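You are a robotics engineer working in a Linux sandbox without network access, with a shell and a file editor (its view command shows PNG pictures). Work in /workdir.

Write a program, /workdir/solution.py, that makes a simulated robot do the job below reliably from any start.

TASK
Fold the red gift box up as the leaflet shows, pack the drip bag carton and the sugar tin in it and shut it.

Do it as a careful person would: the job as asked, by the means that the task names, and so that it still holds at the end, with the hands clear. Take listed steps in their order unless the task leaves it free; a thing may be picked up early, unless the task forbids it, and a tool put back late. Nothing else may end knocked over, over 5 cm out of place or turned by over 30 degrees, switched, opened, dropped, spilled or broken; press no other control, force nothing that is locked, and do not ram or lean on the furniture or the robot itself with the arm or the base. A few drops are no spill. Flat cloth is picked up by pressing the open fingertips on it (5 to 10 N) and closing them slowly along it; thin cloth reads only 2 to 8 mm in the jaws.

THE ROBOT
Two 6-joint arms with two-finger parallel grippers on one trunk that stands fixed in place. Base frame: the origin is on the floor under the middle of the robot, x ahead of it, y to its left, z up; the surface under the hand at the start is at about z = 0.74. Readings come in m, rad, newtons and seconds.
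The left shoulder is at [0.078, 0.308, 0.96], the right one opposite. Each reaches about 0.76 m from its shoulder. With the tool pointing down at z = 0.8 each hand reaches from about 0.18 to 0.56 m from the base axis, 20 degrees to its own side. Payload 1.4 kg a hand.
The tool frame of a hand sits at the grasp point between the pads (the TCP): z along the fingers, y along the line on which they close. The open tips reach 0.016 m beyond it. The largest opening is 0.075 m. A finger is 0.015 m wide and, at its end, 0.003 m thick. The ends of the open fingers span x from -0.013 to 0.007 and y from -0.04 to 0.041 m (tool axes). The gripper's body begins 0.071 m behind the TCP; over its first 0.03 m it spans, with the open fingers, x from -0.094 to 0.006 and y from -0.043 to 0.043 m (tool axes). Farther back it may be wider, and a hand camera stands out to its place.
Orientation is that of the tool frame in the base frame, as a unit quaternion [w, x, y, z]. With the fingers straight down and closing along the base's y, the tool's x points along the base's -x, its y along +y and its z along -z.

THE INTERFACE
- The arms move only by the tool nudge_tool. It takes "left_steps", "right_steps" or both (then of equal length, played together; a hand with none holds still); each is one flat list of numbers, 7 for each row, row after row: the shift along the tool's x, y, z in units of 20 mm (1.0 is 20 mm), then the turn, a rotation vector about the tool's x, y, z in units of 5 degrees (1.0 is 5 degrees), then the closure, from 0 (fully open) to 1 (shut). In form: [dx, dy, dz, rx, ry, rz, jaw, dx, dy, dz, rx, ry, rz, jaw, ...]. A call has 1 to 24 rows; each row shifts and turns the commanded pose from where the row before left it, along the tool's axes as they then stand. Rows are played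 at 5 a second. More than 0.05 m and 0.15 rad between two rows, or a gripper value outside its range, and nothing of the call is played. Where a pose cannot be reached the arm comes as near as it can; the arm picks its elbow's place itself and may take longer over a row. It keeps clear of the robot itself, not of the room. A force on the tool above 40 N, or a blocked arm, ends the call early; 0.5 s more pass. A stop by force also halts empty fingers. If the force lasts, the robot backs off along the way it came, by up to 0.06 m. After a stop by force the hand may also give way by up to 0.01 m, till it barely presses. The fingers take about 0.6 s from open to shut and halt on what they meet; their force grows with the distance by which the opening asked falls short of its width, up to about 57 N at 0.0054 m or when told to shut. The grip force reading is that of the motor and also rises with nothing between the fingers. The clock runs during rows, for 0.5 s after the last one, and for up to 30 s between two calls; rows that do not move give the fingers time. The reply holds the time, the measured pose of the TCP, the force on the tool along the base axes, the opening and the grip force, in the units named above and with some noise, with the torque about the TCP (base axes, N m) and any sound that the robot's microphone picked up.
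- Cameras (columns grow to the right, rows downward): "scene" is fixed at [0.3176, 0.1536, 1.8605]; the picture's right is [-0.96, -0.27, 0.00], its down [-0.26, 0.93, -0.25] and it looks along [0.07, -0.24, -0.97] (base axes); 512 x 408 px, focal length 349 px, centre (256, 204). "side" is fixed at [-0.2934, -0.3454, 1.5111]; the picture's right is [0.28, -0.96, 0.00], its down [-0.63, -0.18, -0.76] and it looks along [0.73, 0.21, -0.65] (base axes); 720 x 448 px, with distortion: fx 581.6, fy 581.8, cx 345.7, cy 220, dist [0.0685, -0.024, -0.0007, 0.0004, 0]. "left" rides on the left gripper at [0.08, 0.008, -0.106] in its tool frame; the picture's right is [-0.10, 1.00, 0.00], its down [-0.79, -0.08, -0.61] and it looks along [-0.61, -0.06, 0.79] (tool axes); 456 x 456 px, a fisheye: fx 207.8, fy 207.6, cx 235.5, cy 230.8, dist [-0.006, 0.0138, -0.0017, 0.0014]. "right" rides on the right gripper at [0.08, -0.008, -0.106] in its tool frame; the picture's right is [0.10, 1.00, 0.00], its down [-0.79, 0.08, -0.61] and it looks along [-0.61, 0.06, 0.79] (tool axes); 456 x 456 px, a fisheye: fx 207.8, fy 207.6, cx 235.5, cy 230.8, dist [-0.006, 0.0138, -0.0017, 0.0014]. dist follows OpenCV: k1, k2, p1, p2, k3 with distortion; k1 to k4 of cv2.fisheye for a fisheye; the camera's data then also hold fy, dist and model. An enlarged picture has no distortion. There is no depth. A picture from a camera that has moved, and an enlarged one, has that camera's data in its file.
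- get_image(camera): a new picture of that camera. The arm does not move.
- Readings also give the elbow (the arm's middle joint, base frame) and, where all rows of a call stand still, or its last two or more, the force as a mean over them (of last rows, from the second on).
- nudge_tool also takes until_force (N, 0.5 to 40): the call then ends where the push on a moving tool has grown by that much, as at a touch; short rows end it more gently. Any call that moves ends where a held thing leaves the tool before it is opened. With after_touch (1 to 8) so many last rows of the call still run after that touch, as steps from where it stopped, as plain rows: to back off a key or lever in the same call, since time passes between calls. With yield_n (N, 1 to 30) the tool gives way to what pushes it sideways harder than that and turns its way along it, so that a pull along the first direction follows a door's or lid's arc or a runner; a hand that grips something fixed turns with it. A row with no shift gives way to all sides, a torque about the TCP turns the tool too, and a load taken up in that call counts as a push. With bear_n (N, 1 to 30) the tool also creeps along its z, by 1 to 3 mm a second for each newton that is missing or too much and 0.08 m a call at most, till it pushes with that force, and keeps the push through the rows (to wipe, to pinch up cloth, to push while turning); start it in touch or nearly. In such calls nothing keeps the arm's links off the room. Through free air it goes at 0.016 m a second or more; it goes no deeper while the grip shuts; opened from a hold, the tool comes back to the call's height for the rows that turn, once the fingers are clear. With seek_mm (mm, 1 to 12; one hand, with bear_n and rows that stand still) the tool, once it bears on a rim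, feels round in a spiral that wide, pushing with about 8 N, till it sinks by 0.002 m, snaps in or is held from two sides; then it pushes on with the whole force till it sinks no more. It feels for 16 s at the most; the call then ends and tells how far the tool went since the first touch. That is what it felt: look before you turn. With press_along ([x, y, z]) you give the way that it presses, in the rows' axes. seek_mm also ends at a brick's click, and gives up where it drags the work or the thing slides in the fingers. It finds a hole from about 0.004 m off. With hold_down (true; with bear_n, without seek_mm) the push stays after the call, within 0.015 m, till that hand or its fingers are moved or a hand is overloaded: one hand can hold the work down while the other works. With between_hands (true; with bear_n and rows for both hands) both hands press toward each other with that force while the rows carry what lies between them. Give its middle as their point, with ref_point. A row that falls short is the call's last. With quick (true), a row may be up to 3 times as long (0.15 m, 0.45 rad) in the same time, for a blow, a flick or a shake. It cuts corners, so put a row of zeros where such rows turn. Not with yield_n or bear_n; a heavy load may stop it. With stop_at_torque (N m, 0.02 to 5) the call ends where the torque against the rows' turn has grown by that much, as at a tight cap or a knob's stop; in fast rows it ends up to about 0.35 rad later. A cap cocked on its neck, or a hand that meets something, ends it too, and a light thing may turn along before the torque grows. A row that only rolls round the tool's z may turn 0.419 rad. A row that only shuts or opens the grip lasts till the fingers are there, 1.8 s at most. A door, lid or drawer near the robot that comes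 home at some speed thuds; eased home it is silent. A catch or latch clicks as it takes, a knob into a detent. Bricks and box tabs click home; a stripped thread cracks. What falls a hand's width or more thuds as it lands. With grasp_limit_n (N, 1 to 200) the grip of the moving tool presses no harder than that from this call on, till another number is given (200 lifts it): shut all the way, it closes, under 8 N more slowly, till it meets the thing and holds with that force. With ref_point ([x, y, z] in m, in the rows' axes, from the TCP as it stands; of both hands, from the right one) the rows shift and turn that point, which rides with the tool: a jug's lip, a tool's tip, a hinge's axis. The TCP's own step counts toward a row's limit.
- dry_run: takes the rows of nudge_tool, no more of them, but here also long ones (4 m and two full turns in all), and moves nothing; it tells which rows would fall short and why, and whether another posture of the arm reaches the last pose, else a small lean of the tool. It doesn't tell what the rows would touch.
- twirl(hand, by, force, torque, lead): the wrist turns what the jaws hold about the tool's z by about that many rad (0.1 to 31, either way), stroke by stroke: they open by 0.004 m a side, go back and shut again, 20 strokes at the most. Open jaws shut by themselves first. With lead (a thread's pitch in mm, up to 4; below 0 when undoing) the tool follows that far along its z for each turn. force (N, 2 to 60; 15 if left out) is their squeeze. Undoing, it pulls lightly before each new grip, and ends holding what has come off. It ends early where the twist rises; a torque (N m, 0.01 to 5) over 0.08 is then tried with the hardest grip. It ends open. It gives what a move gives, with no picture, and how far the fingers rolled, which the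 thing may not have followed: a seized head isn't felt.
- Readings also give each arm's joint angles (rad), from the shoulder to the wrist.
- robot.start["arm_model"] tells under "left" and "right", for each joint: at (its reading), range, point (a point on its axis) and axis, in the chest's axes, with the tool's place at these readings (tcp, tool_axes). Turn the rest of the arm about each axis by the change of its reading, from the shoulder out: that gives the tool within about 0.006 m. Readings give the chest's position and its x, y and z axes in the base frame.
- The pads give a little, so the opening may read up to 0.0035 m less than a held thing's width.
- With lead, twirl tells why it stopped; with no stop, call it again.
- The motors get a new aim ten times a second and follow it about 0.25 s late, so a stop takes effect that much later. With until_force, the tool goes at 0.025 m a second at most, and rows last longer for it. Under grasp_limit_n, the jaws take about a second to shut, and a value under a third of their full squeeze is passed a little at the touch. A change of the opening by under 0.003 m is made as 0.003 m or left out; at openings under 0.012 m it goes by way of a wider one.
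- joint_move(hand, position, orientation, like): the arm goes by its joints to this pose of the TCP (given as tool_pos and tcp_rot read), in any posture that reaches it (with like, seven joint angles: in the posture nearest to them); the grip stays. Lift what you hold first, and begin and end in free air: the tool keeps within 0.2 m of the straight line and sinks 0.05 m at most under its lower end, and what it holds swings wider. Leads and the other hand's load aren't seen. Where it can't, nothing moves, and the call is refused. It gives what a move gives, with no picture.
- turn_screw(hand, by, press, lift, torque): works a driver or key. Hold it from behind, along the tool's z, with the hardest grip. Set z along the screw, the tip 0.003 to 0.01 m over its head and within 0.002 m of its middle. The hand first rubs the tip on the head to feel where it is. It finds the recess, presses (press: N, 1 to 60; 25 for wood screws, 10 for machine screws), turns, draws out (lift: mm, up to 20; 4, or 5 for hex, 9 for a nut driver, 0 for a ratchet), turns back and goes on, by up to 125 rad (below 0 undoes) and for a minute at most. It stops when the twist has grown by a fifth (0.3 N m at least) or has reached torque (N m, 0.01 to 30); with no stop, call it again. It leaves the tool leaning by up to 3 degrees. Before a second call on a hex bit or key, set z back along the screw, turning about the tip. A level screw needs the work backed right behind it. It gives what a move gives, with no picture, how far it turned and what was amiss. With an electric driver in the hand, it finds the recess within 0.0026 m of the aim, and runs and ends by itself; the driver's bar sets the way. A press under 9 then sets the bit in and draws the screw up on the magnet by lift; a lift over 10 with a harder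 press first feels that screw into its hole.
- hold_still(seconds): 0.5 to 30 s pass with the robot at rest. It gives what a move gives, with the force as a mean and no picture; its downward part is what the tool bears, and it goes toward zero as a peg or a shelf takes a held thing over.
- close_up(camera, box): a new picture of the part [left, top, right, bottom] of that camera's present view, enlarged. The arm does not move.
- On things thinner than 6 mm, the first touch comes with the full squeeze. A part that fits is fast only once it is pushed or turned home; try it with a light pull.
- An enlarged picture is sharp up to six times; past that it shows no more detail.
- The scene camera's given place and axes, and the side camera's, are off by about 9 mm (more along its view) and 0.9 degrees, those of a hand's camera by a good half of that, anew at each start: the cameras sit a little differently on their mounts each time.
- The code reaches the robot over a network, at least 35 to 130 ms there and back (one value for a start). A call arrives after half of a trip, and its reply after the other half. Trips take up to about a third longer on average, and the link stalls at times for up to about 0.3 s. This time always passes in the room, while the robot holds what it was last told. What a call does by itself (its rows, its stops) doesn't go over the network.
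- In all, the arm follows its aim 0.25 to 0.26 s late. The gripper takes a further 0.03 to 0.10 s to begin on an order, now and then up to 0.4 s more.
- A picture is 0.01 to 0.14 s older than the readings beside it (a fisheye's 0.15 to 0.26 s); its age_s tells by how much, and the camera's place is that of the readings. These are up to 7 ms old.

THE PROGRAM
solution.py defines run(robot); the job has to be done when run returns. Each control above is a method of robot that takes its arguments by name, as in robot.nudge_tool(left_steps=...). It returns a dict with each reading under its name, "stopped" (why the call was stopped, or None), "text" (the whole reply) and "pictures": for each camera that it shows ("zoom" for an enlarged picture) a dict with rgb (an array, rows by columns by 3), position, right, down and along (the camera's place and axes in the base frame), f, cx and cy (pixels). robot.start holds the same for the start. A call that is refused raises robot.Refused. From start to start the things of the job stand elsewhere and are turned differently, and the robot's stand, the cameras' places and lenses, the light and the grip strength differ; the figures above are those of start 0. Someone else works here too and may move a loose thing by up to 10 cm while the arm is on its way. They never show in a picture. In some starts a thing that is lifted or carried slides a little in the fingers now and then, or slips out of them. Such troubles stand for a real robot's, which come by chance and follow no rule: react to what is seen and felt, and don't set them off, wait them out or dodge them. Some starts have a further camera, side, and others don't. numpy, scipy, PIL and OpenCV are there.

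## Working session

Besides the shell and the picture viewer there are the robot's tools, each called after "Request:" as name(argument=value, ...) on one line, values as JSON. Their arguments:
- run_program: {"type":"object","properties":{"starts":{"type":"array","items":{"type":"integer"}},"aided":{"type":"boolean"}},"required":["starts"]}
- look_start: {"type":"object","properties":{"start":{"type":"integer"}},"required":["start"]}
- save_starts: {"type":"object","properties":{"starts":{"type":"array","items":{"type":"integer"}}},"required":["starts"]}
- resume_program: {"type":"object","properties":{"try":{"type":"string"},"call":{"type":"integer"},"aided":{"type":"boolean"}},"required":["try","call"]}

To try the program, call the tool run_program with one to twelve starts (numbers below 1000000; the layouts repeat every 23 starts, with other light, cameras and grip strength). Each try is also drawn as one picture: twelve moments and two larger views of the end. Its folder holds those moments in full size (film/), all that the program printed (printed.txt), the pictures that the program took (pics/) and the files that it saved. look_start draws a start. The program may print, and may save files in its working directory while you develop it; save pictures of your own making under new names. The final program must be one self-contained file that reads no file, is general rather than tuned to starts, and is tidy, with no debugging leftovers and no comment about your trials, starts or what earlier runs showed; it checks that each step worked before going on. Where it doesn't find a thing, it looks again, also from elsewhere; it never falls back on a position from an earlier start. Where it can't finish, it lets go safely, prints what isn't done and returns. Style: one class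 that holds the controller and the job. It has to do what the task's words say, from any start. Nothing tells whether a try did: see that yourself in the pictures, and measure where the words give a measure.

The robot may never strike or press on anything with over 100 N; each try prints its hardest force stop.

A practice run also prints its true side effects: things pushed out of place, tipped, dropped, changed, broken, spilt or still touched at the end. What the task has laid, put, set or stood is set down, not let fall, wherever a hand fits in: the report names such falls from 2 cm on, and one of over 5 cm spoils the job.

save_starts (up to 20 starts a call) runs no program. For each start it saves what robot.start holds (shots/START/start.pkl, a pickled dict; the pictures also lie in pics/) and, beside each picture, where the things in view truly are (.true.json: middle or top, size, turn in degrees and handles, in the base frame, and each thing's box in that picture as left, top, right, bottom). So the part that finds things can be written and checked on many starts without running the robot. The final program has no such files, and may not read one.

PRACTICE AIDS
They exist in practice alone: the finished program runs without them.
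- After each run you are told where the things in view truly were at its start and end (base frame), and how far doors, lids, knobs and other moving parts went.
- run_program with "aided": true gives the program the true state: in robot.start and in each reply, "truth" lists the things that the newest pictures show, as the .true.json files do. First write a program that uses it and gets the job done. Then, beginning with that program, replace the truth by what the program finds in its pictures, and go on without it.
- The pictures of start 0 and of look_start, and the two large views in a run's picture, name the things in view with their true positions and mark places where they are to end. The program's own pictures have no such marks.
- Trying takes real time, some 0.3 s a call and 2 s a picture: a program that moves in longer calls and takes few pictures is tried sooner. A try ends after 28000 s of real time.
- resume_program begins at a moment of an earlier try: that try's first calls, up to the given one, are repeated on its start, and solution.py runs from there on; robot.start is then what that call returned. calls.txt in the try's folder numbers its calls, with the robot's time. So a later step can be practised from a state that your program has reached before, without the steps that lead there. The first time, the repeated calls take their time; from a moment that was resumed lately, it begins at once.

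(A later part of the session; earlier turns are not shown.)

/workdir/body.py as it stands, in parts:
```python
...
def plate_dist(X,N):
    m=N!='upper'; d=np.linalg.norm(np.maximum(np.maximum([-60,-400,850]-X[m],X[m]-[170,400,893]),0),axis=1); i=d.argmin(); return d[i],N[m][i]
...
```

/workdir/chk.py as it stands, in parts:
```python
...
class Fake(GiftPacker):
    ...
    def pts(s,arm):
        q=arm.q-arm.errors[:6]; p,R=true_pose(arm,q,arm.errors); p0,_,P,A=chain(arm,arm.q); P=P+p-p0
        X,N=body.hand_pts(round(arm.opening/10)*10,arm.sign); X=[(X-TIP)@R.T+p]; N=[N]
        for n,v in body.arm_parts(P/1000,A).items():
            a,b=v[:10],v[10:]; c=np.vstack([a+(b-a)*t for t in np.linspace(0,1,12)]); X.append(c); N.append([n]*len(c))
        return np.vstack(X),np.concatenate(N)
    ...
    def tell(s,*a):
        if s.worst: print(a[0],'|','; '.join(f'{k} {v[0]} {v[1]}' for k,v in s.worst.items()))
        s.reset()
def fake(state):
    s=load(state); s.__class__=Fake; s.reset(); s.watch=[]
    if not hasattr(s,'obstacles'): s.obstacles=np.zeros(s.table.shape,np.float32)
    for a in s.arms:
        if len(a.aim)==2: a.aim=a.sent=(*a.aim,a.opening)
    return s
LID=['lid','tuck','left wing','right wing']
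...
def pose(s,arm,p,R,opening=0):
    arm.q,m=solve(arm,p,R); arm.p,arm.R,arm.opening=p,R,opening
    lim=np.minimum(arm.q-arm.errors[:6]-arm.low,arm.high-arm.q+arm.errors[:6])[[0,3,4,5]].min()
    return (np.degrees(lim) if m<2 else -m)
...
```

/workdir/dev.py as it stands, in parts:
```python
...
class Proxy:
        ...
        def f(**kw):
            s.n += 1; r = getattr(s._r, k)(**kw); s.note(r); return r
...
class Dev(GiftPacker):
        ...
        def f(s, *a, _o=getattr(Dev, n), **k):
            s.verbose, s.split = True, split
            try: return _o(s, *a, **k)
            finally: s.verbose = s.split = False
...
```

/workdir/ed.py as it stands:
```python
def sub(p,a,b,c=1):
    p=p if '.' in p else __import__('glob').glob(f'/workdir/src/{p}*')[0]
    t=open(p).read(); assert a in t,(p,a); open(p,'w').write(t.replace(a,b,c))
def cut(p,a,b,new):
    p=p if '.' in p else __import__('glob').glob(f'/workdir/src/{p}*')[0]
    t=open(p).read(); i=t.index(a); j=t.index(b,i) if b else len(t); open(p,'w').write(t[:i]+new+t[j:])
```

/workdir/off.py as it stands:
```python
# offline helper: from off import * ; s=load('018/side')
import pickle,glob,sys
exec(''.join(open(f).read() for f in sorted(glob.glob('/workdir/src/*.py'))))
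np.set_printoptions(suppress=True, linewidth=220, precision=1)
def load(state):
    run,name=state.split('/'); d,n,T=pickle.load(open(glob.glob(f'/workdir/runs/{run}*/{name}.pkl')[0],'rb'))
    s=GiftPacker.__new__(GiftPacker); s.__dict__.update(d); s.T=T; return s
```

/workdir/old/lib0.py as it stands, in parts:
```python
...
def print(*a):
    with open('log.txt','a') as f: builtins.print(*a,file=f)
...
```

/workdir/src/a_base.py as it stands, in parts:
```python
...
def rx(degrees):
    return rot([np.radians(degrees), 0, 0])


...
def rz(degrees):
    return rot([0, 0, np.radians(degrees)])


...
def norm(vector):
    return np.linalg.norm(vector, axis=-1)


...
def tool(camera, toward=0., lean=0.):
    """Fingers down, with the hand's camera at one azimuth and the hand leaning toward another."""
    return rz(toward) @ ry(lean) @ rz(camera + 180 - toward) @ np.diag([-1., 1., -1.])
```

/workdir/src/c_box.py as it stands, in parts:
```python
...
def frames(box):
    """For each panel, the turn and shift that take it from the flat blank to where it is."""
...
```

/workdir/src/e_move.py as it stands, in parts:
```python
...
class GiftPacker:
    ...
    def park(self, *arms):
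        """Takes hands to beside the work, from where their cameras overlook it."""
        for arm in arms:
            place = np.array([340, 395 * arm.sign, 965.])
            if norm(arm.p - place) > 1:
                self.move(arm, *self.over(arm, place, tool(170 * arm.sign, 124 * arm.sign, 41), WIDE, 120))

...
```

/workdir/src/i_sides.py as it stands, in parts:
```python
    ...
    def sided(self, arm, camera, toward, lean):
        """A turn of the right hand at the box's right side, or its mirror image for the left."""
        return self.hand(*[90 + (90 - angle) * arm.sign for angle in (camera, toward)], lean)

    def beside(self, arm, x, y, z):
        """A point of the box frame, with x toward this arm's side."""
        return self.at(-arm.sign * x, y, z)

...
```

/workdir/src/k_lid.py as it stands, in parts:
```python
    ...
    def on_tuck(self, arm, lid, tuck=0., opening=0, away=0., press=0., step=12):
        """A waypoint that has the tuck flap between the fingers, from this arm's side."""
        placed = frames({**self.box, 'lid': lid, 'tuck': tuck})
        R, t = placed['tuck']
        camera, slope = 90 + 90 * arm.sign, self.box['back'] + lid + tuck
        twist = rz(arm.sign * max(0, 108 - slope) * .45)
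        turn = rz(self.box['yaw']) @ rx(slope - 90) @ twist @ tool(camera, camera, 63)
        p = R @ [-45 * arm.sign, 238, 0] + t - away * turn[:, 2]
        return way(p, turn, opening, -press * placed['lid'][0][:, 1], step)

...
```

```bash
cd /workdir && ls runs | tail -8; ./LL 107 164 | head -120; cat src/l_*.py; grep -n "def follow_box" -A22 src/f_*.py
```

```text
102_start186
103_start164
103_start167
103_start179
104_start164
105_start164
106_start164
107_start164
>> shut_lid 
r [0 -25 144] e[3 1 1] F[1 -1 -1] o42 back=91 lid=38 tuck=70
r [0 -23 135] e[4 1 1] F[0 0 -1] o42 dbox [0 3 0 0 0] lid=40 tuck=81
r [-3 -26 134] e[7 3 1] F[0 1 -2] o42 tuck=84
r [-6 -30 131] e[9 3 0] F[0 1 -2] o42 lid=43
r [-8 -33 126] e[10 3 -3] F[0 1 -2] o42 lid=47 tuck=86
r [-9 -37 122] e[13 4 -6] F[0 0 -1] o42 lid=51
r [-12 -42 116] e[15 4 -8] F[0 0 0] o42 lid=56 tuck=83
r [-12 -46 107] e[15 3 -9] F[0 0 -1] o42 lid=62 tuck=79
r [-12 -47 96] e[16 2 -11] F[1 -1 0] o42 lid=68 tuck=76
r [-12 -47 89] e[15 -2 -13] F[1 -1 -1] o42 dbox [-1 3 0 0 0] lid=72 tuck=74
r [-12 -44 87] e[15 -5 -16] F[1 -1 1] o42 lid=74 tuck=73
r [0 -39 75] e[3 -8 -7] F[1 0 0] o45 lid=77 tuck=68
r [0 -43 74] e[2 -4 -4] F[1 0 0] o45 tuck=56
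r [0 -46 69] e[3 -2 -1] F[1 0 -1] o45 lid=82
r [0 -47 62] e[2 -2 1] F[0 0 -4] o45 lid=85 tuck=51
r [0 -47 59] e[2 -1 3] F[-1 1 -13] o45 front=90 lid=86 tuck=39
dwell 
r [28 -54 140] e[4 0 -1] F[0 0 0] o45 dbox [0 3 0 0 0] lid=54 tuck=46
dbox [0 1 0 0 0] 
>> shut_lid 1
r [0 -42 115] e[1 -1 -2] F[1 -1 2] o42 dbox [0 3 0 0 0] lid=58 tuck=58
l [1 63 49] e[0 -12 -6] F[0 -1 1] o0 dbox [0 1 0 0 0] 
r [0 -35 113] e[0 0 0] F[1 0 1] o42 dbox [0 2 0 0 0] lid=60 tuck=65
r [0 -30 109] e[3 -3 -3] F[1 1 1] o39 dbox [1 5 0 1 0] back=90 lid=62 tuck=75
r [-2 -23 108] e[3 -5 -3] F[0 3 0] o39 dbox [1 3 4 0 4] lid=66 tuck=85
r [-3 -18 106] e[2 -5 -1] F[0 4 0] o37 dbox [-1 2 9 0 9] lid=70 tuck=91
r [-2 -16 105] e[2 -10 -5] F[0 5 -1] o34 dbox [-2 4 5 0 5] 
r [-2 -13 102] e[1 -17 -6] F[0 7 -1] o34 dbox [-2 3 3 -1 3] 
r [-1 -13 96] e[-3 -21 -7] F[0 9 -2] o34 dbox [-3 5 0 -2 0] 
r [1 -15 89] e[0 -27 -18] F[1 7 -3] o34 dbox [0 2 0 1 0] back=91 lid=78 tuck=84
r [1 -18 89] e[2 -26 -21] F[1 5 -2] o34 dbox [1 2 0 1 0] 
r [0 -22 87] e[4 -24 -22] F[1 4 -2] o36 dbox [0 0 0 2 0] lid=80 tuck=81
r [0 -39 75] e[10 -14 -15] F[0 1 0] o43 dbox [1 -10 0 4 0] lid=82 tuck=75
r [0 -43 74] e[9 -13 -10] F[0 1 0] o43 dbox [2 -14 0 4 0] lid=83 tuck=61
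r [0 -46 69] e[9 -9 -7] F[0 0 -1] o43 dbox [2 -16 0 4 0] lid=85 tuck=56
r [0 -47 62] e[7 -7 1] F[-1 1 -5] o43 tuck=51
r [0 -47 59] e[7 -7 3] F[-2 2 -15] o43 lid=86 tuck=42
dwell tuck=40
r [28 -54 140] e[2 0 -1] F[0 0 0] o43 lid=54 tuck=46
dbox [0 0 0 0 0] 
>> shut_lid 2
r [0 -42 115] e[2 -1 -1] F[1 -1 1] o42 dbox [0 3 0 0 0] lid=58 tuck=58
l [0 61 48] e[1 -10 -1] F[0 -1 1] o0 dbox [0 0 0 0 0] 
r [0 -35 113] e[1 -2 0] F[1 0 1] o43 dbox [0 2 0 0 0] lid=59 tuck=65
r [-1 -29 109] e[3 -4 -2] F[1 2 0] o40 dbox [0 5 0 0 0] lid=62 tuck=76
r [-2 -23 107] e[3 -8 -4] F[0 3 0] o37 dbox [-1 6 1 0 0] back=90 lid=64 tuck=84
r [-3 -16 107] e[5 -7 -1] F[0 5 -1] o37 dbox [0 2 7 0 7] lid=68 tuck=93
r [-4 -14 105] e[4 -9 -2] F[-1 6 -2] o35 dbox [-2 5 5 -1 6] 
r [-4 -13 100] e[1 -16 -8] F[0 6 -1] o35 dbox [-3 8 0 -3 0] 
r [-3 -13 97] e[1 -20 -8] F[-1 9 -2] o35 dbox [-2 5 0 -1 0] lid=69
r [-2 -15 90] e[4 -27 -20] F[0 7 -4] o35 dbox [0 2 0 1 0] back=91 lid=78 tuck=84
r [-2 -18 89] e[3 -28 -20] F[0 7 -4] o24 dbox [0 3 0 1 0] lid=80 tuck=80
r [-3 -22 87] e[7 -27 -23] F[1 4 -3] o37 dbox [-1 -2 0 1 0] lid=82 tuck=76
r [0 -39 75] e[10 -17 -15] F[0 1 0] o45 dbox [1 -12 0 3 0] tuck=72
r [0 -43 74] e[9 -14 -10] F[0 1 -1] o45 dbox [1 -14 0 3 0] tuck=61
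r [0 -46 69] e[7 -9 -5] F[0 0 -1] o44 lid=85 tuck=56
r [0 -47 62] e[7 -7 1] F[-1 1 -4] o44 dbox [1 -15 0 3 0] lid=86 tuck=52
r [0 -47 59] e[6 -7 4] F[-1 1 -15] o44 tuck=43
dwell lid=87 tuck=42
r [28 -54 140] e[3 -1 0] F[0 0 0] o44 lid=54 tuck=47
Traceback (most recent call last):
 File "solution.py", line 1920, in run
 File "solution.py", line 1938, in main
 File "solution.py", line 1879, in achieve
 File "solution.py", line 1713, in achieve
<run_path>.Trouble: shutting the lid failed 3 times


    # ------------------------------------------------------------ the job

    def let_go(self):
        """Ends all pushing and gripping, and takes the hands away."""
        for _ in range(3):
            try:
                for arm in self.arms:
                    self.move(arm, way(opening=min(self.gap(arm) + 12, WIDE), rest=3), grasp_limit_n=200)
                self.park(*self.arms)
                break
            except Setback as setback:
                print(f'letting go: {setback}')
        for arm in self.arms:
            self.adopt_reading(arm)

    def achieve(self, goal, reached, step, *args, check=None, attempts=4):
        """Takes a step and looks at what came of it, till its goal is reached."""
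        for attempt in range(attempts):
            if reached():
                return
            try:
                step(attempt, *args)
                self.park(*sorted(self.arms, key=lambda arm: norm(arm.force)))
            except Setback as setback:
                print(f'{goal}: {setback}')
                if "robot's body" in str(setback):
                    self.home['x'] = max(self.home['x'], min(self.box['x'] + 14, 440))
                self.let_go()
            (check or self.look)()
        if not reached():
            raise Trouble(f'{goal} failed {attempts} times')

    def choose_home(self, width, least):
        """Picks the place where the box is worked on: near the robot, but with the table under this much of it."""
        x = np.arange(least, 451.)
        inside = look_up(self.table, [[(ahead, y) for ahead in x] for y in (-width / 2, width / 2)]).min(0)
        self.home = dict(x=x[np.minimum(inside, 56).argmax()], y=0, z=self.box['z'], yaw=-90)

    def prepare(self):
        self.hover(*HOVERS[0])
        self.calibrate(FIRST_STATIONS)
        self.hover(*HOVERS[0])
        self.bare_table, whole = find_table(self.view_from(None), self.box['z'])
        self.table = 4 * cv2.distanceTransform(whole, cv2.DIST_L2, 5)
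        self.obstacles = find_obstacles(whole > self.bare_table, self.box)
        self.choose_home(460, 400)
        self.hind, self.fore = self.arms if cos(self.box['yaw']) > 0 else self.arms[::-1]
        side = self.hind.sign
        sideways = dict(self.box, x=max(self.home['x'], 420), y=-50 * side, yaw=90 - 90 * side)
        self.sideways, = self.sidestep([sideways], [1], side * np.arange(0, 61, 10))
        for thing in (CARTON, TIN):
            self.make_handy(thing)
        self.achieve('sliding the flat box within reach', lambda: self.lies_at(self.sideways, 15, 6), self.drag_blank,
                     check=self.find_blank, attempts=9)
        self.calibrate(SECOND_STATIONS)

    def check_thing(self, thing):
        if not self.spot(thing, None, self.places[thing.name][0]):
            self.find_thing(thing)

    def make_handy(self, thing):
        self.find_thing(thing)
        self.achieve(f'putting the {thing.name} aside', lambda: self.is_handy(thing), self.put_aside, thing,
                     check=lambda: self.check_thing(thing), attempts=6)

    def is_home(self):
        return self.lies_at(self.home, 22, 8) and self.box['x'] > self.home['x'] - 10

    def bring_home(self):
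        self.achieve('turning the box', self.is_home, self.turn_box)

    def realign(self):
        self.look()
        self.bring_home()

    def fold_walls(self):
        self.achieve('slanting the lid', lambda: self.height('tuck') > 16, self.slant_lid)
        self.achieve('raising the front wall', lambda: self.box['front'] > 52, self.raise_front)
        self.achieve('creasing the front wall', lambda: self.box['front'] > 86, self.push_front_over)
        self.achieve('slanting the lid', lambda: self.height('tuck') > 10, self.slant_lid)
        self.achieve('raising the back wall', lambda: self.box['back'] > 35, self.draw_back_up)
        self.achieve('creasing the back wall', lambda: self.box['back'] > 86, self.push_back_over)

    def fold_sides(self):
        walls = ('front', 'back')
        self.bring_home()
        for arm in self.arms:
            self.achieve(f'folding the {arm.name} ears', lambda: all(self.ear_is_in(arm, wall) for wall in walls),
                         self.fold_ears, arm, check=self.realign)
        self.achieve('setting the walls upright', lambda: all(map(self.is_plumb, walls)), self.set_walls,
                     check=self.realign, attempts=7)
        for arm in (self.right, self.left):
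            self.bring_home()
            self.achieve(f'slanting the {arm.name} side', lambda: self.height(f'{arm.name} inner') > 9,
                         self.slant_side, arm, check=self.realign, attempts=6)
            self.achieve(f'folding the {arm.name} side', lambda: arm.name in self.latched, self.fold_side, arm,
                         attempts=6)

    def pack(self):
        self.choose_home(100, 405)
        self.bring_home()
        for thing, level in ((CARTON, 0), (TIN, THING_HEIGHT)):
            self.make_handy(thing)
            self.achieve(f'packing the {thing.name}', lambda: self.is_packed(thing), self.put_in, thing, level,
                         check=lambda: (self.realign(), self.check_thing(thing)), attempts=6)

    def shut(self):
        for arm in self.arms:
            self.achieve(f'folding the {arm.name} wing', lambda: self.box[f'{arm.name} wing'] > 88, self.fold_wing, arm,
                         check=self.realign, attempts=6)
        self.achieve('folding the tuck flap', lambda: self.box['tuck'] > 42, self.fold_tuck)
        self.achieve('shutting the lid', lambda: is_shut(self.box), self.shut_lid)

    def work(self):
        stages = [('the walls are not up', self.prepare), ('the walls are not up', self.fold_walls),
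                  ('the sides are not folded', self.fold_sides), ('the things are not packed', self.pack),
                  ('the lid is not shut', self.shut)]
        for done, (_, stage) in enumerate(stages):
            try:
                stage()
            except (Trouble, Setback, self.robot.Refused) as why:
                print(f'Not finished ({why}):', ', '.join(dict(stages[done:])))
                self.let_go()
                return
        print('The box is folded, packed and shut.')


def run(robot):
    GiftPacker(robot).work()
71:    def follow_box(self):
72-        """Finds how far the box has slid under the hands."""
73-        view, spread = self.view_from(None, self.at(0, 0, 60), 175), dict(x=4, y=4, yaw=2, lid=8, tuck=15)
74-        self.box = fit_box(self.box, spread, [view], (20, 12, 7, 4, 3, 2), find_edges)[0]
75-
76-    def calibrate(self, stations):
77-        """Learns how the arms and cameras are off, by looking at the flat blank from several stations."""
78-        for _ in range(3):
79-            view = self.find_blank()
80-            view.spread = camera_spread(15, 1.5)
81-            session = SimpleNamespace(box=dict(self.box), sights=[], shift=np.zeros(3))
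82-            session.sights.append((None, view, fit_box(self.box, {}, [view], (5, 3, 2))[1]))
83-            self.sessions.append(session)
84-            middle = np.clip(self.at(0, 60), [390, -50, 0], [440, 50, 1000])
85-            for arm in self.arms:
86-                for x, y, z, camera, toward, lean in stations:
87-                    R = tool(camera * arm.sign, toward * arm.sign, lean)
88-                    self.move(arm, way(middle + [x, y * arm.sign, z], R, WIDE, step=40))
89-                    self.sight_blank(arm, session)
90-                self.park(arm)
91-                self.sight_blank(arm, session)
92-            before = dict(self.box)
93-            self.find_blank()
```

```bash
cd /workdir && cat dev.py; sed -n 1,110p src/c_*.py
```

```text
# ================================================================ DEV ONLY
import pickle, sys, time, builtins, traceback, glob, copy
sys.path.insert(0, '/workdir')
np.set_printoptions(suppress=True, linewidth=220, precision=1)
def log(*a):
    with open('log.txt', 'a') as f: builtins.print(*a, file=f)
TN = {'front wall': 'front', 'back wall': 'back', 'lid': 'lid', 'tuck flap': 'tuck'}
for _s in ('left', 'right'):
    for _a, _b in (('front ear', 'front ear'), ('back ear', 'back ear'), ('outer wall', 'outer'), ('wall top', 'top'), ('inner wall', 'inner'), ('lid wing', 'wing')): TN[f'{_s} {_a}'] = f'{_s} {_b}'
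def short(n): return ''.join(w[0] for w in n.split()).upper() if ' ' in n else n
class Proxy:
    def __init__(s, robot): s._r = robot; s.n = 0; s.start = robot.start; s.Refused = robot.Refused; s.T = {}; s.heard = []; s.note(robot.start)
    raw = []
    def note(s, r):
        s.raw = s.raw[-3:] + [np.asarray(p['rgb']) for p in r.get('pictures', {}).values()]
        for t in r.get('truth', []): s.T[TN.get(t['name'].replace('red gift box ', ''), t['name'])] = t
        if r.get('stopped'): log('   STOPPED', s.n, r['stopped'])
        for l in r.get('text', '').split('\n'):
            if 'short' in l: log('   SHORT', s.n, l[:5], l[l.find('('):][:90])
            if re.search('click|thud|sound|heard|crack', l): log('   HEARD', s.n, l[:160])
    def __getattr__(s, k):
        def f(**kw):
            s.n += 1; r = getattr(s._r, k)(**kw); s.note(r); return r
        return f
class Dev(GiftPacker):
    verbose = False
    def angles(s): return {k: t['now'] for k, t in s.robot.T.items() if 'now' in t and k in PANELS}
    def tell(s, *a):
        T = s.robot.T; b = T.get('red gift box'); pose = ''
        if b and hasattr(s, 'gauge'): pose = 'dbox %s' % (np.r_[rz(-s.box['yaw']) @ (np.array(b['centre']) * 1000 + s.gauge[:3] - s.at(0, 0)), wrap(b['yaw'] + s.gauge[3] - s.box['yaw']), b['tilt']].round().astype(int))
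        if pose == getattr(s, 'oldpose', ''): pose = ''
        else: s.oldpose = pose
        A = s.angles(); old = getattr(s, 'told', {}); s.told = {k: v if abs(v - old.get(k, 0)) > .9 else old.get(k, 0) for k, v in A.items()}
        log(f'[{s.robot.n}]', *a, pose, ' '.join(f'{short(k)}={v:.0f}' for k, v in sorted(A.items()) if abs(v - old.get(k, 0)) > .9))
    def set_gauge(s):
        b = s.robot.T.get('red gift box')
        if b: s.gauge = np.r_[s.at(0, 0) - np.array(b['centre']) * 1000, wrap(s.box['yaw'] - b['yaw'])]; log('gauge', s.gauge)
    def cheat(s): s.box.update(s.angles())
    def relocate(s):
        b = s.robot.T['red gift box']; x, y, _ = np.array(b['centre']) * 1000 + s.gauge[:3]; s.box.update(x=x, y=y, yaw=b['yaw'] + s.gauge[3]); s.cheat()
    aid = True; looks = 0
    def calibrate(s, st): super().calibrate(st); s.set_gauge(); s.tell('cal', [len(x.sights) for x in s.sessions], 'real %.0f' % (time.time() - T0))
    def view_from(s, *a):
        v = super().view_from(*a); w = copy.copy(v); w.image = cv2.imencode('.png', s.robot.raw[-1])[1]; s.robot.views = getattr(s.robot, '__dict__').get('views', [])[-11:] + [w]; return v
    def look(s):
        s.robot.views = []; guess = dict(s.box); seen = s.seen = getattr(s, 'seen', None) or dict(s.box); s.looks += 1
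        try: super().look()
        finally:
            b = s.robot.T.get('red gift box'); truth = dict(s.box); n = len(s.robot.views); o = f'views={n} ' if n > 3 else ''
            if b:
                x, y, _ = np.array(b['centre']) * 1000 + s.gauge[:3]; truth.update(s.angles(), x=x, y=y, yaw=b['yaw'] + s.gauge[3])
                o += ' '.join(f'{short(k)}={s.box[k]:.0f}/{truth[k]:.0f}' for k in truth if abs(wrap(s.box[k] - truth[k])) > dict(x=3, y=3, yaw=2, front=2.6, back=2.6, lid=4).get(k, 25 if k[-3:] in ('top', 'ner') else 12 if 'wing' in k else 7))
            else: o += '%.0f,%.0f,%.0f ' % (s.box['x'], s.box['y'], s.box['yaw']) + ' '.join(f'{short(k)}={s.box[k]:.0f}' for k in PANELS if abs(s.box[k] - seen[k]) > 2.5)
            if o: log('  LOOK', o)
            pickle.dump((s.robot.views[-3:], guess, truth, s.goal, seen), open(f'look{s.looks:02}.pkl', 'wb'))
    def spot(s, thing, arm, p):
        ok = super().spot(thing, arm, p); t = s.robot.T.get(thing.name)
        if t and ok:
            p, yaw = s.places[thing.name]; e = np.r_[((p - np.array(t['centre']) * 1000 - s.gauge[:3]) @ rz(t['yaw']))[:2], wrap(yaw - t['yaw'] - s.gauge[3], 180)]
            if abs(e).max() > 5: log('   spot', thing.name[:4], arm and arm.name, e.round())
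        if not ok: log('   spot FAILED', thing.name, arm and arm.name)
        return ok
    def achieve(s, goal, reached, step, *a, **k):
        def logged(attempt, *a):
            s.goal = goal; s.save(f'c{s.robot.n}', f'>> {step.__name__} {attempt or ""}'); step(attempt, *a)
        super().achieve(goal, reached, logged, *a, **k)
    def wait(s, t):
        super().wait(t)
        if t > 1: s.tell('  dwell')
    def pinch(s, arm): super().pinch(arm); s.tell('  pinch %.1f' % s.gap(arm))
    def loc(s, p): return rz(-s.box['yaw']) @ (p - s.at(0, 0))
    def order(s, arm):
        r = super().order(arm); m = solve(arm, arm.p, arm.R, arm.q)[1]
        if m > 3 and m > getattr(s, 'miss', (0,))[0]: s.miss = (int(m), arm.name, arm.p.round().tolist(), arm.q.round(2).tolist())
        return r
    def play(s, plans, **kw):
        ok = super().play(plans, **kw)
        if hasattr(s, 'miss'): log('   IK MISS', s.robot.n, s.miss); del s.miss
        if s.verbose: s.tell(*[f'{a.name[0]} {s.loc(a.p).round().astype(int)} e{(s.loc(s.felt(a)) - s.loc(a.p)).round().astype(int)} F{(rz(-s.box["yaw"]) @ s.push(a)).round().astype(int)} o{s.gap(a):.0f}' for a, _ in plans])
        return ok
    split = False
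    def move(s, arm, *points, **kw):
        if not s.split: return super().move(arm, *points, **kw)
        k = next((i for i, p in enumerate(points) if p.step <= s.split), len(points) - 1)
        return all([GiftPacker.move(s, arm, *points[:k + 1], **kw)] + [GiftPacker.move(s, arm, p, **kw) for p in points[k + 1:]])
    def shot(s, p=(0, 0, 40), r=170):
        v = s.side; P = s.at(*p); s.enlarged('side', v, project(v, P), r * v.focus[0] / norm(P - v.p))
    def save(s, name, note='SAVED'):
        d = copy.deepcopy({k: v for k, v in s.__dict__.items() if k not in ('robot', 'reading', 'verbose', 'split')})
        for v in [v for x in d['sessions'] for _, v, _ in x.sights] + [z[0] for a in d['arms'] for z in a.sightings]: v.image = None
        for v in [d['scene'], d['side']] + [a.view for a in d['arms']]:
            if v: v.image = np.zeros(v.image.shape[:2], bool)
        pickle.dump((d, s.robot.n, s.robot.T), open(f'{name}.pkl', 'wb')); s.tell(''); log(note)
T0 = time.time()
def begin(robot, state=None):
    P = Proxy(robot)
    if state is None:
        s = Dev(P); s.side = make_view(robot.start['pictures']['side']) if 'side' in robot.start['pictures'] else None; return s
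    run, name = state.split('/')
    d, P.n, T = pickle.load(open(glob.glob(f'/workdir/runs/{run}*/{name}.pkl')[0], 'rb')); P.T = {**T, **P.T}
    s = Dev.__new__(Dev); s.__dict__.update(d); s.robot = P; s.reading = robot.start; s.seen = dict(s.box)
    if not hasattr(s, 'obstacles'): s.obstacles = np.zeros(s.table.shape, np.float32)
    for a in s.arms:
        if len(a.aim) == 2: a.aim = a.sent = (*a.aim, a.opening)
    return s
def run(robot):
    try: main(robot)
    except Exception: log('\n'.join(l[:150] for l in traceback.format_exc().split('\n') if not l.startswith('    '))[-700:])
def need(s, name, lo, hi):
    v = s.angles()[name]
    if not lo <= v <= hi: s.shot(); raise Trouble(f'{name}={v}')
def watch(*names, split=False):
    for n in names:
        def f(s, *a, _o=getattr(Dev, n), **k):
            s.verbose, s.split = True, split
            try: return _o(s, *a, **k)
            finally: s.verbose = s.split = False
        f.__name__ = n; setattr(Dev, n, f)


# ---------------------------------------------------------------- the box

def lay_out_blank():
    """For each panel: its parent, the point of its crease nearest the middle, and its outline."""
    def mirrored(half):
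        return half + [(-x, y) for x, y in half[::-1]]

    ear = [(90, 57.2), (136, 57.2), (140, 61.2), (140, 95), (115, 109), (90, 111)]
    wing = [(82.3, 116), (90, 117), (99, 121), (107, 127), (115, 135), (124, 147), (131.8, 160), (131.8, 193.5),
            (82.3, 211)]
    panels = {
        'floor': (None, (0, 0), mirrored([(93.2, -54), (93.2, 54)])),
        'front': ('floor', (0, -54), mirrored([(90.4, -54), (90.4, -112.6), (11, -112.6), (9, -106), (3.5, -102)])),
        'back': ('floor', (0, 54), mirrored([(90.4, 54), (90.4, 113)])),
        'lid': ('back', (0, 113), mirrored([(82.4, 113), (82.4, 217.7)])),
        'tuck': ('lid', (0, 217.7), mirrored([(77.3, 217.7), (77.3, 248), (75.7, 256.3), (71, 263.3), (64, 268),
                                              (56, 269.6)]))}
    for sign, side in ((-1, 'left'), (1, 'right')):
        for name, parent, crease, outline in (
                ('front ear', 'front', 90, [(x, -y) for x, y in ear]),
                ('back ear', 'back', 90, ear),
                ('wing', 'lid', 82.3, wing),
                ('outer', 'floor', 93.2, [(93.2, -55), (152.6, -55.2), (152.6, 55.2), (93.2, 55)]),
                ('top', f'{side} outer', 152.3, [(152.3, -51.2), (159, -51), (159, 51), (152.3, 51.2)]),
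                ('inner', f'{side} top', 159, [(159, -51), (216.2, -48.2), (216.2, 48.2), (159, 51)])):
            panels[f'{side} {name}'] = (parent, (sign * crease, 0), [(sign * x, y) for x, y in outline])
    return {name: make_panel(*panel) for name, panel in panels.items()}


def make_panel(parent, crease, outline):
    crease, outline = np.array([*crease, 0.]), np.array(outline, np.float32)
    return SimpleNamespace(parent=parent, crease=crease, out=unit(crease), outline=outline,
                           length=(outline @ unit(crease)[:2]).max() - norm(crease))


def sample_outline(outline, spacing=4):
    """Points along a polygon and the outward normal at each."""
    points, normals = [], []
    sense = np.sign(cv2.contourArea(outline, True))
    for a, b in zip(outline, np.roll(outline, -1, 0)):
        count = max(1, int(norm(b - a) / spacing))
        for i in range(count):
            points.append([*(a + (b - a) * (i + .5) / count), 0])
            normals.append(sense * unit(np.array([b[1] - a[1], a[0] - b[0], 0.])))
    return np.array(points), np.array(normals)


def carries(upper, name):
    return name is not None and (name == upper or carries(upper, PANELS[name].parent))


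def chart_blank():
    """A map of the flat blank with the number of the panel at each mm, or -1."""
    chart = np.full((600, 600), -1, np.int32)
    for i, panel in enumerate(PANELS.values()):
        cv2.fillPoly(chart, [np.round(panel.outline + 300).astype(np.int32)], i)
    return chart


def panel_at(points):
    x, y = np.moveaxis(np.clip(points[..., :2] + 300.5, 0, 599).astype(int), -1, 0)
    return CHART[y, x]


HALF = 1.5      # half the card's thickness
PANELS = lay_out_blank()
RIMS = {name: sample_outline(panel.outline) for name, panel in PANELS.items()}
OWNER = np.concatenate([[i] * len(RIMS[name][0]) for i, name in enumerate(PANELS)])
CARRIED = {upper: np.array([carries(upper, name) for name in PANELS])[OWNER] for upper in PANELS}
CHART = chart_blank()
SWINGS = dict(front=(0, 115), back=(0, 115), lid=(-60, 100), tuck=(-21, 125), ear=(-60, 125), wing=(-21, 125),
              outer=(0, 95), top=(0, 100), inner=(0, 112))
AJAR = dict(lid=66, tuck=106)       # a lid that has sprung up again with its flap inside
JOINED = np.array([[a == PANELS[b].parent or b == PANELS[a].parent for a in PANELS] + [False] for b in PANELS])
BEYOND = np.concatenate([panel_at(points + 2.5 * outward) for points, outward in RIMS.values()])
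CREASED = JOINED[OWNER, BEYOND]

# The things to pack are known by a mark on their tops: the carton's green stripe, and all of the tin's blue lid.
CARTON = SimpleNamespace(name='drip bag carton', squeeze=7, mark=(100, 18), mark_offset=18.5,
                         tint=np.array([-1, 1.3, -.3]), tint_range=(.03, .25))
TIN = SimpleNamespace(name='sugar tin', squeeze=12, mark=(91, 55), mark_offset=0,
                      tint=np.array([-.7, -.3, 1]), tint_range=(-.08, .2))
THING_OUTLINE, THING_HEIGHT = (100, 55), 18
PACKING_LEANS = range(-10, 36, 5)


def is_shut(box):
    return box['back'] + box['lid'] > 176


def frames(box):
    """For each panel, the turn and shift that take it from the flat blank to where it is."""
    placed = {'floor': (rz(box['yaw']), np.array([box['x'], box['y'], box['z']]))}
    for name, panel in list(PANELS.items())[1:]:
        R, t = placed[panel.parent]
        folded = R @ rot(cross(panel.out, UP) * np.radians(box[name]))
        placed[name] = folded, t + (R - folded) @ panel.crease
    return placed


def rims(placed):
    """Points along the edges of all panels, with the outward and the face normal at each."""
    parts = [(RIMS[name][0] @ R.T + t, RIMS[name][1] @ R.T, np.tile(R[:, 2], (len(RIMS[name][0]), 1)))
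             for name, (R, t) in placed.items()]
    return [np.concatenate(part) for part in zip(*parts)]


def motion(placed, key, points, index):
```

```bash
cd /workdir; cat t7.py; cat t.py | head -70; grep -n "def hold_down" -A14 src/*.py; grep -n "def sided" -A14 src/*.py; grep -n "def look" -A42 src/f_*.py
```

```text
from chk import *
for st in ('097_start140/c57',):
    s=fake(st); s.obstacles=find_obstacles((s.table>0)>s.bare_table,s.box); s.sideways,=s.sidestep([{**s.box,**s.sideways}],[1],60)
    for k in range(12):
        if s.lies_at(s.sideways,15,6): break
        poses=s.route(s.sideways); sp,c=s.choose_spots(poses); s.drag_blank(0); s.park(*s.arms)
        s.box=poses[int(round((max(c,2)-1)*.8))]; print(c,[round(s.box[k]) for k in ('x','y','yaw')])
    s.tell('drag')
    def do(f,*a,watch=[]):
        s.watch=watch; f(0,*a); s.park(*sorted(s.arms,key=lambda a:norm(a.force))); s.tell(f.__name__)
    b0=dict(s.box)
    for sg,y in ((1,-50),(1,20),(-1,110)):
        print('==',sg,y); s.hind,s.fore=s.arms[::sg]; s.box=dict(b0,x=420,y=y,yaw=90-90*sg)
        do(s.slant_lid); do(s.raise_front); do(s.push_front_over); do(s.draw_back_up); do(s.push_back_over); do(s.turn_box)
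from chk import *
import sys
for hx,sg in ((400,1),(425,-1)):
    s=fake('094_start130/c226'); print('====',hx,sg)
    s.hind,s.fore=s.arms[::sg]; s.home=dict(x=hx,y=0,yaw=-90); s.box.update(x=max(hx,420),y=-50*sg,yaw=90-90*sg)
    def do(f,*a,watch=[]):
        s.watch=watch; f(0,*a); s.park(*sorted(s.arms,key=lambda a:norm(a.force))); s.tell(f.__name__)
    do(s.slant_lid); do(s.raise_front); do(s.push_front_over); do(s.draw_back_up); do(s.push_back_over); do(s.turn_box)
    for a in s.arms: do(s.fold_ears,a,watch=LID)
    for w in (78,94): s.box.update(front=w,back=w); do(s.set_walls,watch=LID+['right front ear','right back ear'])
    for a in s.arms[::-1]: do(s.slant_side,a,watch=LID); do(s.fold_side,a,watch=LID)
    for a in s.arms: do(s.fold_wing,a)
    do(s.fold_tuck); do(s.shut_lid)
src/h_walls.py:19:    def hold_down(self, arm, p, R, force, height=90):
src/h_walls.py-20-        self.move(arm, *self.over(arm, p, R, 0, height), way(p + 12 * UP, step=15), way(p, step=5),
src/h_walls.py-21-                  way(force=self.along(*force), step=12))
src/h_walls.py-22-
src/h_walls.py-23-    def lift_edge(self, arm, name, length, aside, camera, angle, push):
src/h_walls.py-24-        """Sets a flat run of panels aslant: one finger's pad presses on its cut edge and rolls up with it."""
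src/h_walls.py-25-        out = self.on_panel(name, 0, length)[1]
src/h_walls.py-26-
src/h_walls.py-27-        def at_edge(a, off=NONE, push=0., lift=0., step=5.):
src/h_walls.py-28-            edge, radial, normal = self.on_panel(name, a, length, aside)
src/h_walls.py-29-            R = tool(self.box['yaw'] + camera, azimuth(out), max(12 - a, -10))
src/h_walls.py-30-            finger = R[:, 1] * np.sign(R[:, 1] @ out) * 17
src/h_walls.py-31-            return way(edge - HALF * normal - finger + off, R, 34, lift * normal - push * radial, step)
src/h_walls.py-32-
src/h_walls.py-33-        landing = at_edge(0, 8 * out)
src/i_sides.py:4:    def sided(self, arm, camera, toward, lean):
src/i_sides.py-5-        """A turn of the right hand at the box's right side, or its mirror image for the left."""
src/i_sides.py-6-        return self.hand(*[90 + (90 - angle) * arm.sign for angle in (camera, toward)], lean)
src/i_sides.py-7-
src/i_sides.py-8-    def beside(self, arm, x, y, z):
src/i_sides.py-9-        """A point of the box frame, with x toward this arm's side."""
src/i_sides.py-10-        return self.at(-arm.sign * x, y, z)
src/i_sides.py-11-
src/i_sides.py-12-    def expect(self, arm, **angles):
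src/i_sides.py-13-        self.box.update({f'{arm.name} {name}'.replace('_', ' '): angle for name, angle in angles.items()})
src/i_sides.py-14-
src/i_sides.py-15-    def stand_by(self, arm, height=110):
src/i_sides.py-16-        self.move(arm, *self.rise(arm, height), way(self.beside(arm, 200, -20, height + 10)))
src/i_sides.py-17-
src/i_sides.py-18-    def hold_floor(self, arm, press=15, brace=0):
40:    def look(self):
41-        """Finds anew where the box is and how far its creases are folded, whether or not the last step has worked."""
42-        def fit(guess, loose):
43-            free = [name for name, panel in list(PANELS.items())[1:]
44-                    if not (is_shut(guess) if carries('lid', panel.parent) else name.split()[0] in self.latched)]
45-            return fit_folded(guess, views, [name for name in free if name in loose], free)
46-
47-        def views_around(box):
48-            points = rims(frames(box))[0]
49-            middle = (points.min(0) + points.max(0)) / 2
50-            radius = max(norm(points - middle).max(), 150) + 25
51-            return [self.view_from(arm, middle, radius) for arm in (None, *self.arms)]
52-
53-        self.wait(.5)
54-        loose = [name for name in PANELS if self.box[name] != self.seen[name]]
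55-        guesses = [{**self.box, **{name: self.box[name] + share * (self.seen[name] - self.box[name]) for name in loose}}
56-                   for share in (0, .5, 1)]
57-        if is_shut(self.box):
58-            guesses.append({**self.box, **AJAR})
59-        for _ in range(3):
60-            views = views_around(guesses[0])
61-            _, box = max((fit(guess, loose) for guess in guesses), key=lambda result: result[0])
62-            odd = mismatch(box, views[0])
63-            if odd < 5:
64-                break
65-            overview = self.view_from(None, self.at(0, 0), 450)
66-            guesses, loose = [scan_pose(guess, overview, 90) for guess in (box, self.box, self.seen)], PANELS
67-        if odd > 60 and edge_support(views[0], frames(box)).mean() < .55:
68-            raise Trouble('the box was not found')
69-        self.box, self.seen = box, dict(box)
70-
71-    def follow_box(self):
72-        """Finds how far the box has slid under the hands."""
73-        view, spread = self.view_from(None, self.at(0, 0, 60), 175), dict(x=4, y=4, yaw=2, lid=8, tuck=15)
74-        self.box = fit_box(self.box, spread, [view], (20, 12, 7, 4, 3, 2), find_edges)[0]
75-
76-    def calibrate(self, stations):
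77-        """Learns how the arms and cameras are off, by looking at the flat blank from several stations."""
78-        for _ in range(3):
79-            view = self.find_blank()
80-            view.spread = camera_spread(15, 1.5)
81-            session = SimpleNamespace(box=dict(self.box), sights=[], shift=np.zeros(3))
82-            session.sights.append((None, view, fit_box(self.box, {}, [view], (5, 3, 2))[1]))
```

```bash
cd /workdir && cat chk.py; cat > t9.py <<'E'
from chk import *
for hx in (400,420,445):
    s=fake('103_start164/c624'); s.box.update(x=hx,y=0,yaw=-90,lid=54,tuck=46); print('==',hx)
    def do(f,*a,watch=[]):
        s.watch=watch; f(0,*a); s.park(*sorted(s.arms,key=lambda a:norm(a.force))); s.tell(f.__name__)
    do(s.fold_tuck,watch=LID)
E
python t9.py
```

```text
from off import *
import body
from scipy.spatial import cKDTree
def log(*a): pass
class Fake(GiftPacker):
    def reset(s): s.worst={}; s.n=0
    def wait(s,t): pass
    def shot(s,*a): pass
    clicked=False; latched=set(); nudged={}; nudge_aims={k:87-2*k[1] for k in NUDGES}
    def play(s,*a,**k): s.clicked=True
    def joints(s,arm): return arm.order-arm.lag-levers(arm,arm.q)@arm.force/STIFFNESS
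    def felt(s,arm): return arm.p
    def gap(s,arm): return max(arm.opening,2.2)
    def pts(s,arm):
        q=arm.q-arm.errors[:6]; p,R=true_pose(arm,q,arm.errors); p0,_,P,A=chain(arm,arm.q); P=P+p-p0
        X,N=body.hand_pts(round(arm.opening/10)*10,arm.sign); X=[(X-TIP)@R.T+p]; N=[N]
        for n,v in body.arm_parts(P/1000,A).items():
            a,b=v[:10],v[10:]; c=np.vstack([a+(b-a)*t for t in np.linspace(0,1,12)]); X.append(c); N.append([n]*len(c))
        return np.vstack(X),np.concatenate(N)
    def note(s,k,v,info=''):
        if v<s.worst.get(k,(1e9,))[0]: s.worst[k]=(round(v),info)
    def order(s,arm):
        r=super().order(arm); p,R=true_pose(arm,arm.q-arm.errors[:6],arm.errors); s.n+=1
        at=(rz(-s.box['yaw'])@(arm.p-s.at(0,0))).round().astype(int).tolist(); w=arm.name[0]
        m=np.degrees(norm(rotvec(R@arm.R.T)))+norm(p-arm.p)
        if m>2: s.note(w+' IK',-m,f'{at} q{arm.q.round(1).tolist()}')
        if norm(arm.p-getattr(arm,'last',0))<8: return r
        arm.last=arm.p; X,N=me=s.pts(arm)
        d,n=body.plate_dist(X,N)
        if d<25: s.note(w+' plate',d,f'{n}{at}')
        d,a,b=body.pair_dist(me,s.pts(s.other(arm)))
        if d<25: s.note(w+' hands',d,f'{a}/{b}{at}')
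        z=np.where(np.char.startswith(N,'f0'),99,X[:,2]-s.box['z']); i=z.argmin()
        if z[i]<8: s.note(w+' table',z[i],f'{N[i]}{at}')
        for name,(Rp,t) in frames(s.box).items():
            if name not in s.watch: continue
            Y=(X-t)@Rp; near=np.nonzero(abs(Y[:,2])<4)[0]
            if len(near):
                dd=[-cv2.pointPolygonTest(PANELS[name].outline,tuple(Y[i,:2]),True) for i in near]; i=int(np.argmin(dd))
                if dd[i]<2: s.note(f'{w} hits {name}',dd[i],f'{N[near[i]]}{at}')
        return r
    def tell(s,*a):
        if s.worst: print(a[0],'|','; '.join(f'{k} {v[0]} {v[1]}' for k,v in s.worst.items()))
        s.reset()
def fake(state):
    s=load(state); s.__class__=Fake; s.reset(); s.watch=[]
    if not hasattr(s,'obstacles'): s.obstacles=np.zeros(s.table.shape,np.float32)
    for a in s.arms:
        if len(a.aim)==2: a.aim=a.sent=(*a.aim,a.opening)
    return s
LID=['lid','tuck','left wing','right wing']
def panel_pts(box,names):
    out={}
    for n in names:
        o=PANELS[n].outline; x,y=np.meshgrid(np.arange(o[:,0].min(),o[:,0].max(),4),np.arange(o[:,1].min(),o[:,1].max(),4))
        g=np.array([[a,b,0] for a,b in zip(x.ravel(),y.ravel()) if cv2.pointPolygonTest(o,(float(a),float(b)),False)>=0]+list(RIMS[n][0])); R,t=frames(box)[n]; out[n]=g@R.T+t
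    return cKDTree(np.vstack(list(out.values())))
def pose(s,arm,p,R,opening=0):
    arm.q,m=solve(arm,p,R); arm.p,arm.R,arm.opening=p,R,opening
    lim=np.minimum(arm.q-arm.errors[:6]-arm.low,arm.high-arm.q+arm.errors[:6])[[0,3,4,5]].min()
    return (np.degrees(lim) if m<2 else -m)
def gaps(s,arm,tree,skip=0):
    X,N=me=s.pts(arm); far=norm(X-arm.p)>skip
    return round(tree.query(X[far])[0].min()), round((X[norm(X-arm.p)>25,2]-s.box['z']).min()), round(body.pair_dist(me,s.pts(s.other(arm)))[0]), round(body.plate_dist(X,N)[0])
== 400
fold_tuck | r hits right wing -10 f0+1[91, -26, 66]; l plate 0 j4[-45, -51, 117]; l IK -24 [-116, -87, 110] q[0.2, 0.7, 3.0, -1.6, 0.6, -2.0]; l hits lid -6 f1-1[-45, 79, 158]; l hits tuck -25 f0-1[-45, -33, 141]; l hits left wing -1 f1-1[-45, 79, 158]
== 420
fold_tuck | r hits right wing -10 f0+1[91, -26, 66]; l IK -22 [-116, -87, 110] q[0.1, 0.7, 2.9, -1.6, 0.4, -2.0]; l plate 0 j4[-116, -87, 110]; l hits lid -6 f1-1[-45, 79, 158]; l hits tuck -26 f0-1[-45, -33, 141]; l hits left wing -1 f1-1[-45, 79, 158]
== 445
fold_tuck | r hits right wing -10 f0+1[91, -26, 66]; l IK -18 [-116, -87, 110] q[0.1, 0.8, 2.8, -1.6, 0.5, -2.0]; l plate 1 j4[-116, -87, 110]; l hits lid -6 f1-1[-45, 79, 158]; l hits tuck -26 f0-1[-45, -33, 141]; l hits left wing -1 f1-1[-45, 79, 158]
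```

```bash
cd /workdir && python - <<'E'
from ed import *
sub('k_',"camera, slope = 90 + 90 * arm.sign, self.box['back'] + lid + tuck","camera, slope = 90 + 90 * arm.sign, min(self.box['back'] + lid + tuck, 175 - opening / 2)")
E
python t9.py
```

```text
== 400
fold_tuck | r hits right wing -10 f0+1[91, -26, 66]; l plate 7 j4[-45, -51, 117]; l IK -14 [-93, -75, 119] q[0.4, 0.5, 3.0, -1.6, 0.9, -1.7]; l hits tuck -24 f0-1[-45, -33, 141]; l hits lid -6 f1-1[-45, 79, 158]; l hits left wing -1 f1-1[-45, 79, 158]
== 420
fold_tuck | r hits right wing -10 f0+1[91, -26, 66]; l IK -13 [-116, -87, 120] q[0.3, 0.5, 3.0, -1.6, 0.7, -1.7]; l plate 0 j4[-45, -51, 117]; l hits tuck -24 f0-1[-45, -33, 141]; l hits lid -6 f1-1[-45, 79, 158]; l hits left wing -1 f1-1[-45, 79, 158]
== 445
fold_tuck | r hits right wing -10 f0+1[91, -26, 66]; l IK -10 [-104, -81, 119] q[0.2, 0.6, 2.9, -1.6, 0.7, -1.7]; l plate 3 j4[-81, -69, 118]; l hits tuck -24 f0-1[-45, -33, 141]; l hits lid -6 f1-1[-45, 79, 158]; l hits left wing -1 f1-1[-45, 79, 158]
```

```bash
cd /workdir && cat > t10.py <<'E'
from chk import *
import itertools
s=fake('103_start164/c624'); a=s.left
for lean,clip,tw in itertools.product((63,78,90),(125,145,165,191),(0,)):
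    out=[]
    for hx in (400,425):
        s.box.update(x=hx,y=0,yaw=-90,lid=54,tuck=46,back=91)
        pose(s,s.right,s.beside(s.right,91,-26,62),s.sided(s.right,-152,-62,42))
        for lid,away in ((54,80),(54,0),(40,0),(28,0)):
            R,t=frames({**s.box,'lid':lid})['tuck']; slope=min(91+lid+46,clip)
            turn=rz(-90)@rx(slope-90)@rz(tw)@tool(180,180,lean); p=R@[-45,238,0]+t-away*turn[:,2]
            lim=pose(s,a,p,turn,60); X,N=s.pts(a); out.append((round(lim),round(body.plate_dist(X,N)[0])))
    print(lean,clip,tw,out)
E
python t10.py
```

```text
63 125 0 [(35, 75), (47, 75), (46, 102), (44, 127), (34, 95), (45, 93), (44, 123), (43, 148)]
63 145 0 [(30, 25), (17, 33), (30, 58), (38, 79), (34, 46), (22, 37), (33, 67), (41, 91)]
63 165 0 [(-34, 14), (-21, 9), (-7, 15), (5, 23), (-19, 20), (-14, 1), (2, 13), (10, 36)]
63 191 0 [(-78, 8), (-68, 0), (-30, 12), (5, 23), (-69, 0), (-61, 3), (-23, 11), (10, 36)]
78 125 0 [(14, 75), (26, 53), (27, 82), (26, 108), (13, 97), (26, 72), (26, 102), (25, 128)]
78 145 0 [(14, 38), (4, 18), (16, 45), (24, 70), (14, 53), (10, 35), (21, 64), (28, 89)]
78 165 0 [(-8, 3), (-17, 9), (-7, 20), (3, 35), (-4, 14), (-11, 20), (2, 34), (8, 56)]
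78 191 0 [(-44, 0), (-39, 7), (-18, 17), (3, 35), (-31, 15), (-33, 25), (-13, 33), (8, 56)]
90 125 0 [(-6, 81), (-7, 45), (2, 62), (7, 84), (-6, 106), (-4, 68), (4, 86), (10, 108)]
90 145 0 [(-7, 69), (-10, 35), (-4, 51), (2, 70), (-7, 94), (-6, 58), (2, 74), (6, 95)]
90 165 0 [(-8, 49), (-13, 31), (-7, 44), (-2, 62), (-7, 72), (-9, 52), (-4, 68), (2, 86)]
90 191 0 [(-30, 23), (-15, 30), (-8, 43), (-2, 62), (-8, 49), (-11, 52), (-5, 66), (2, 86)]
```

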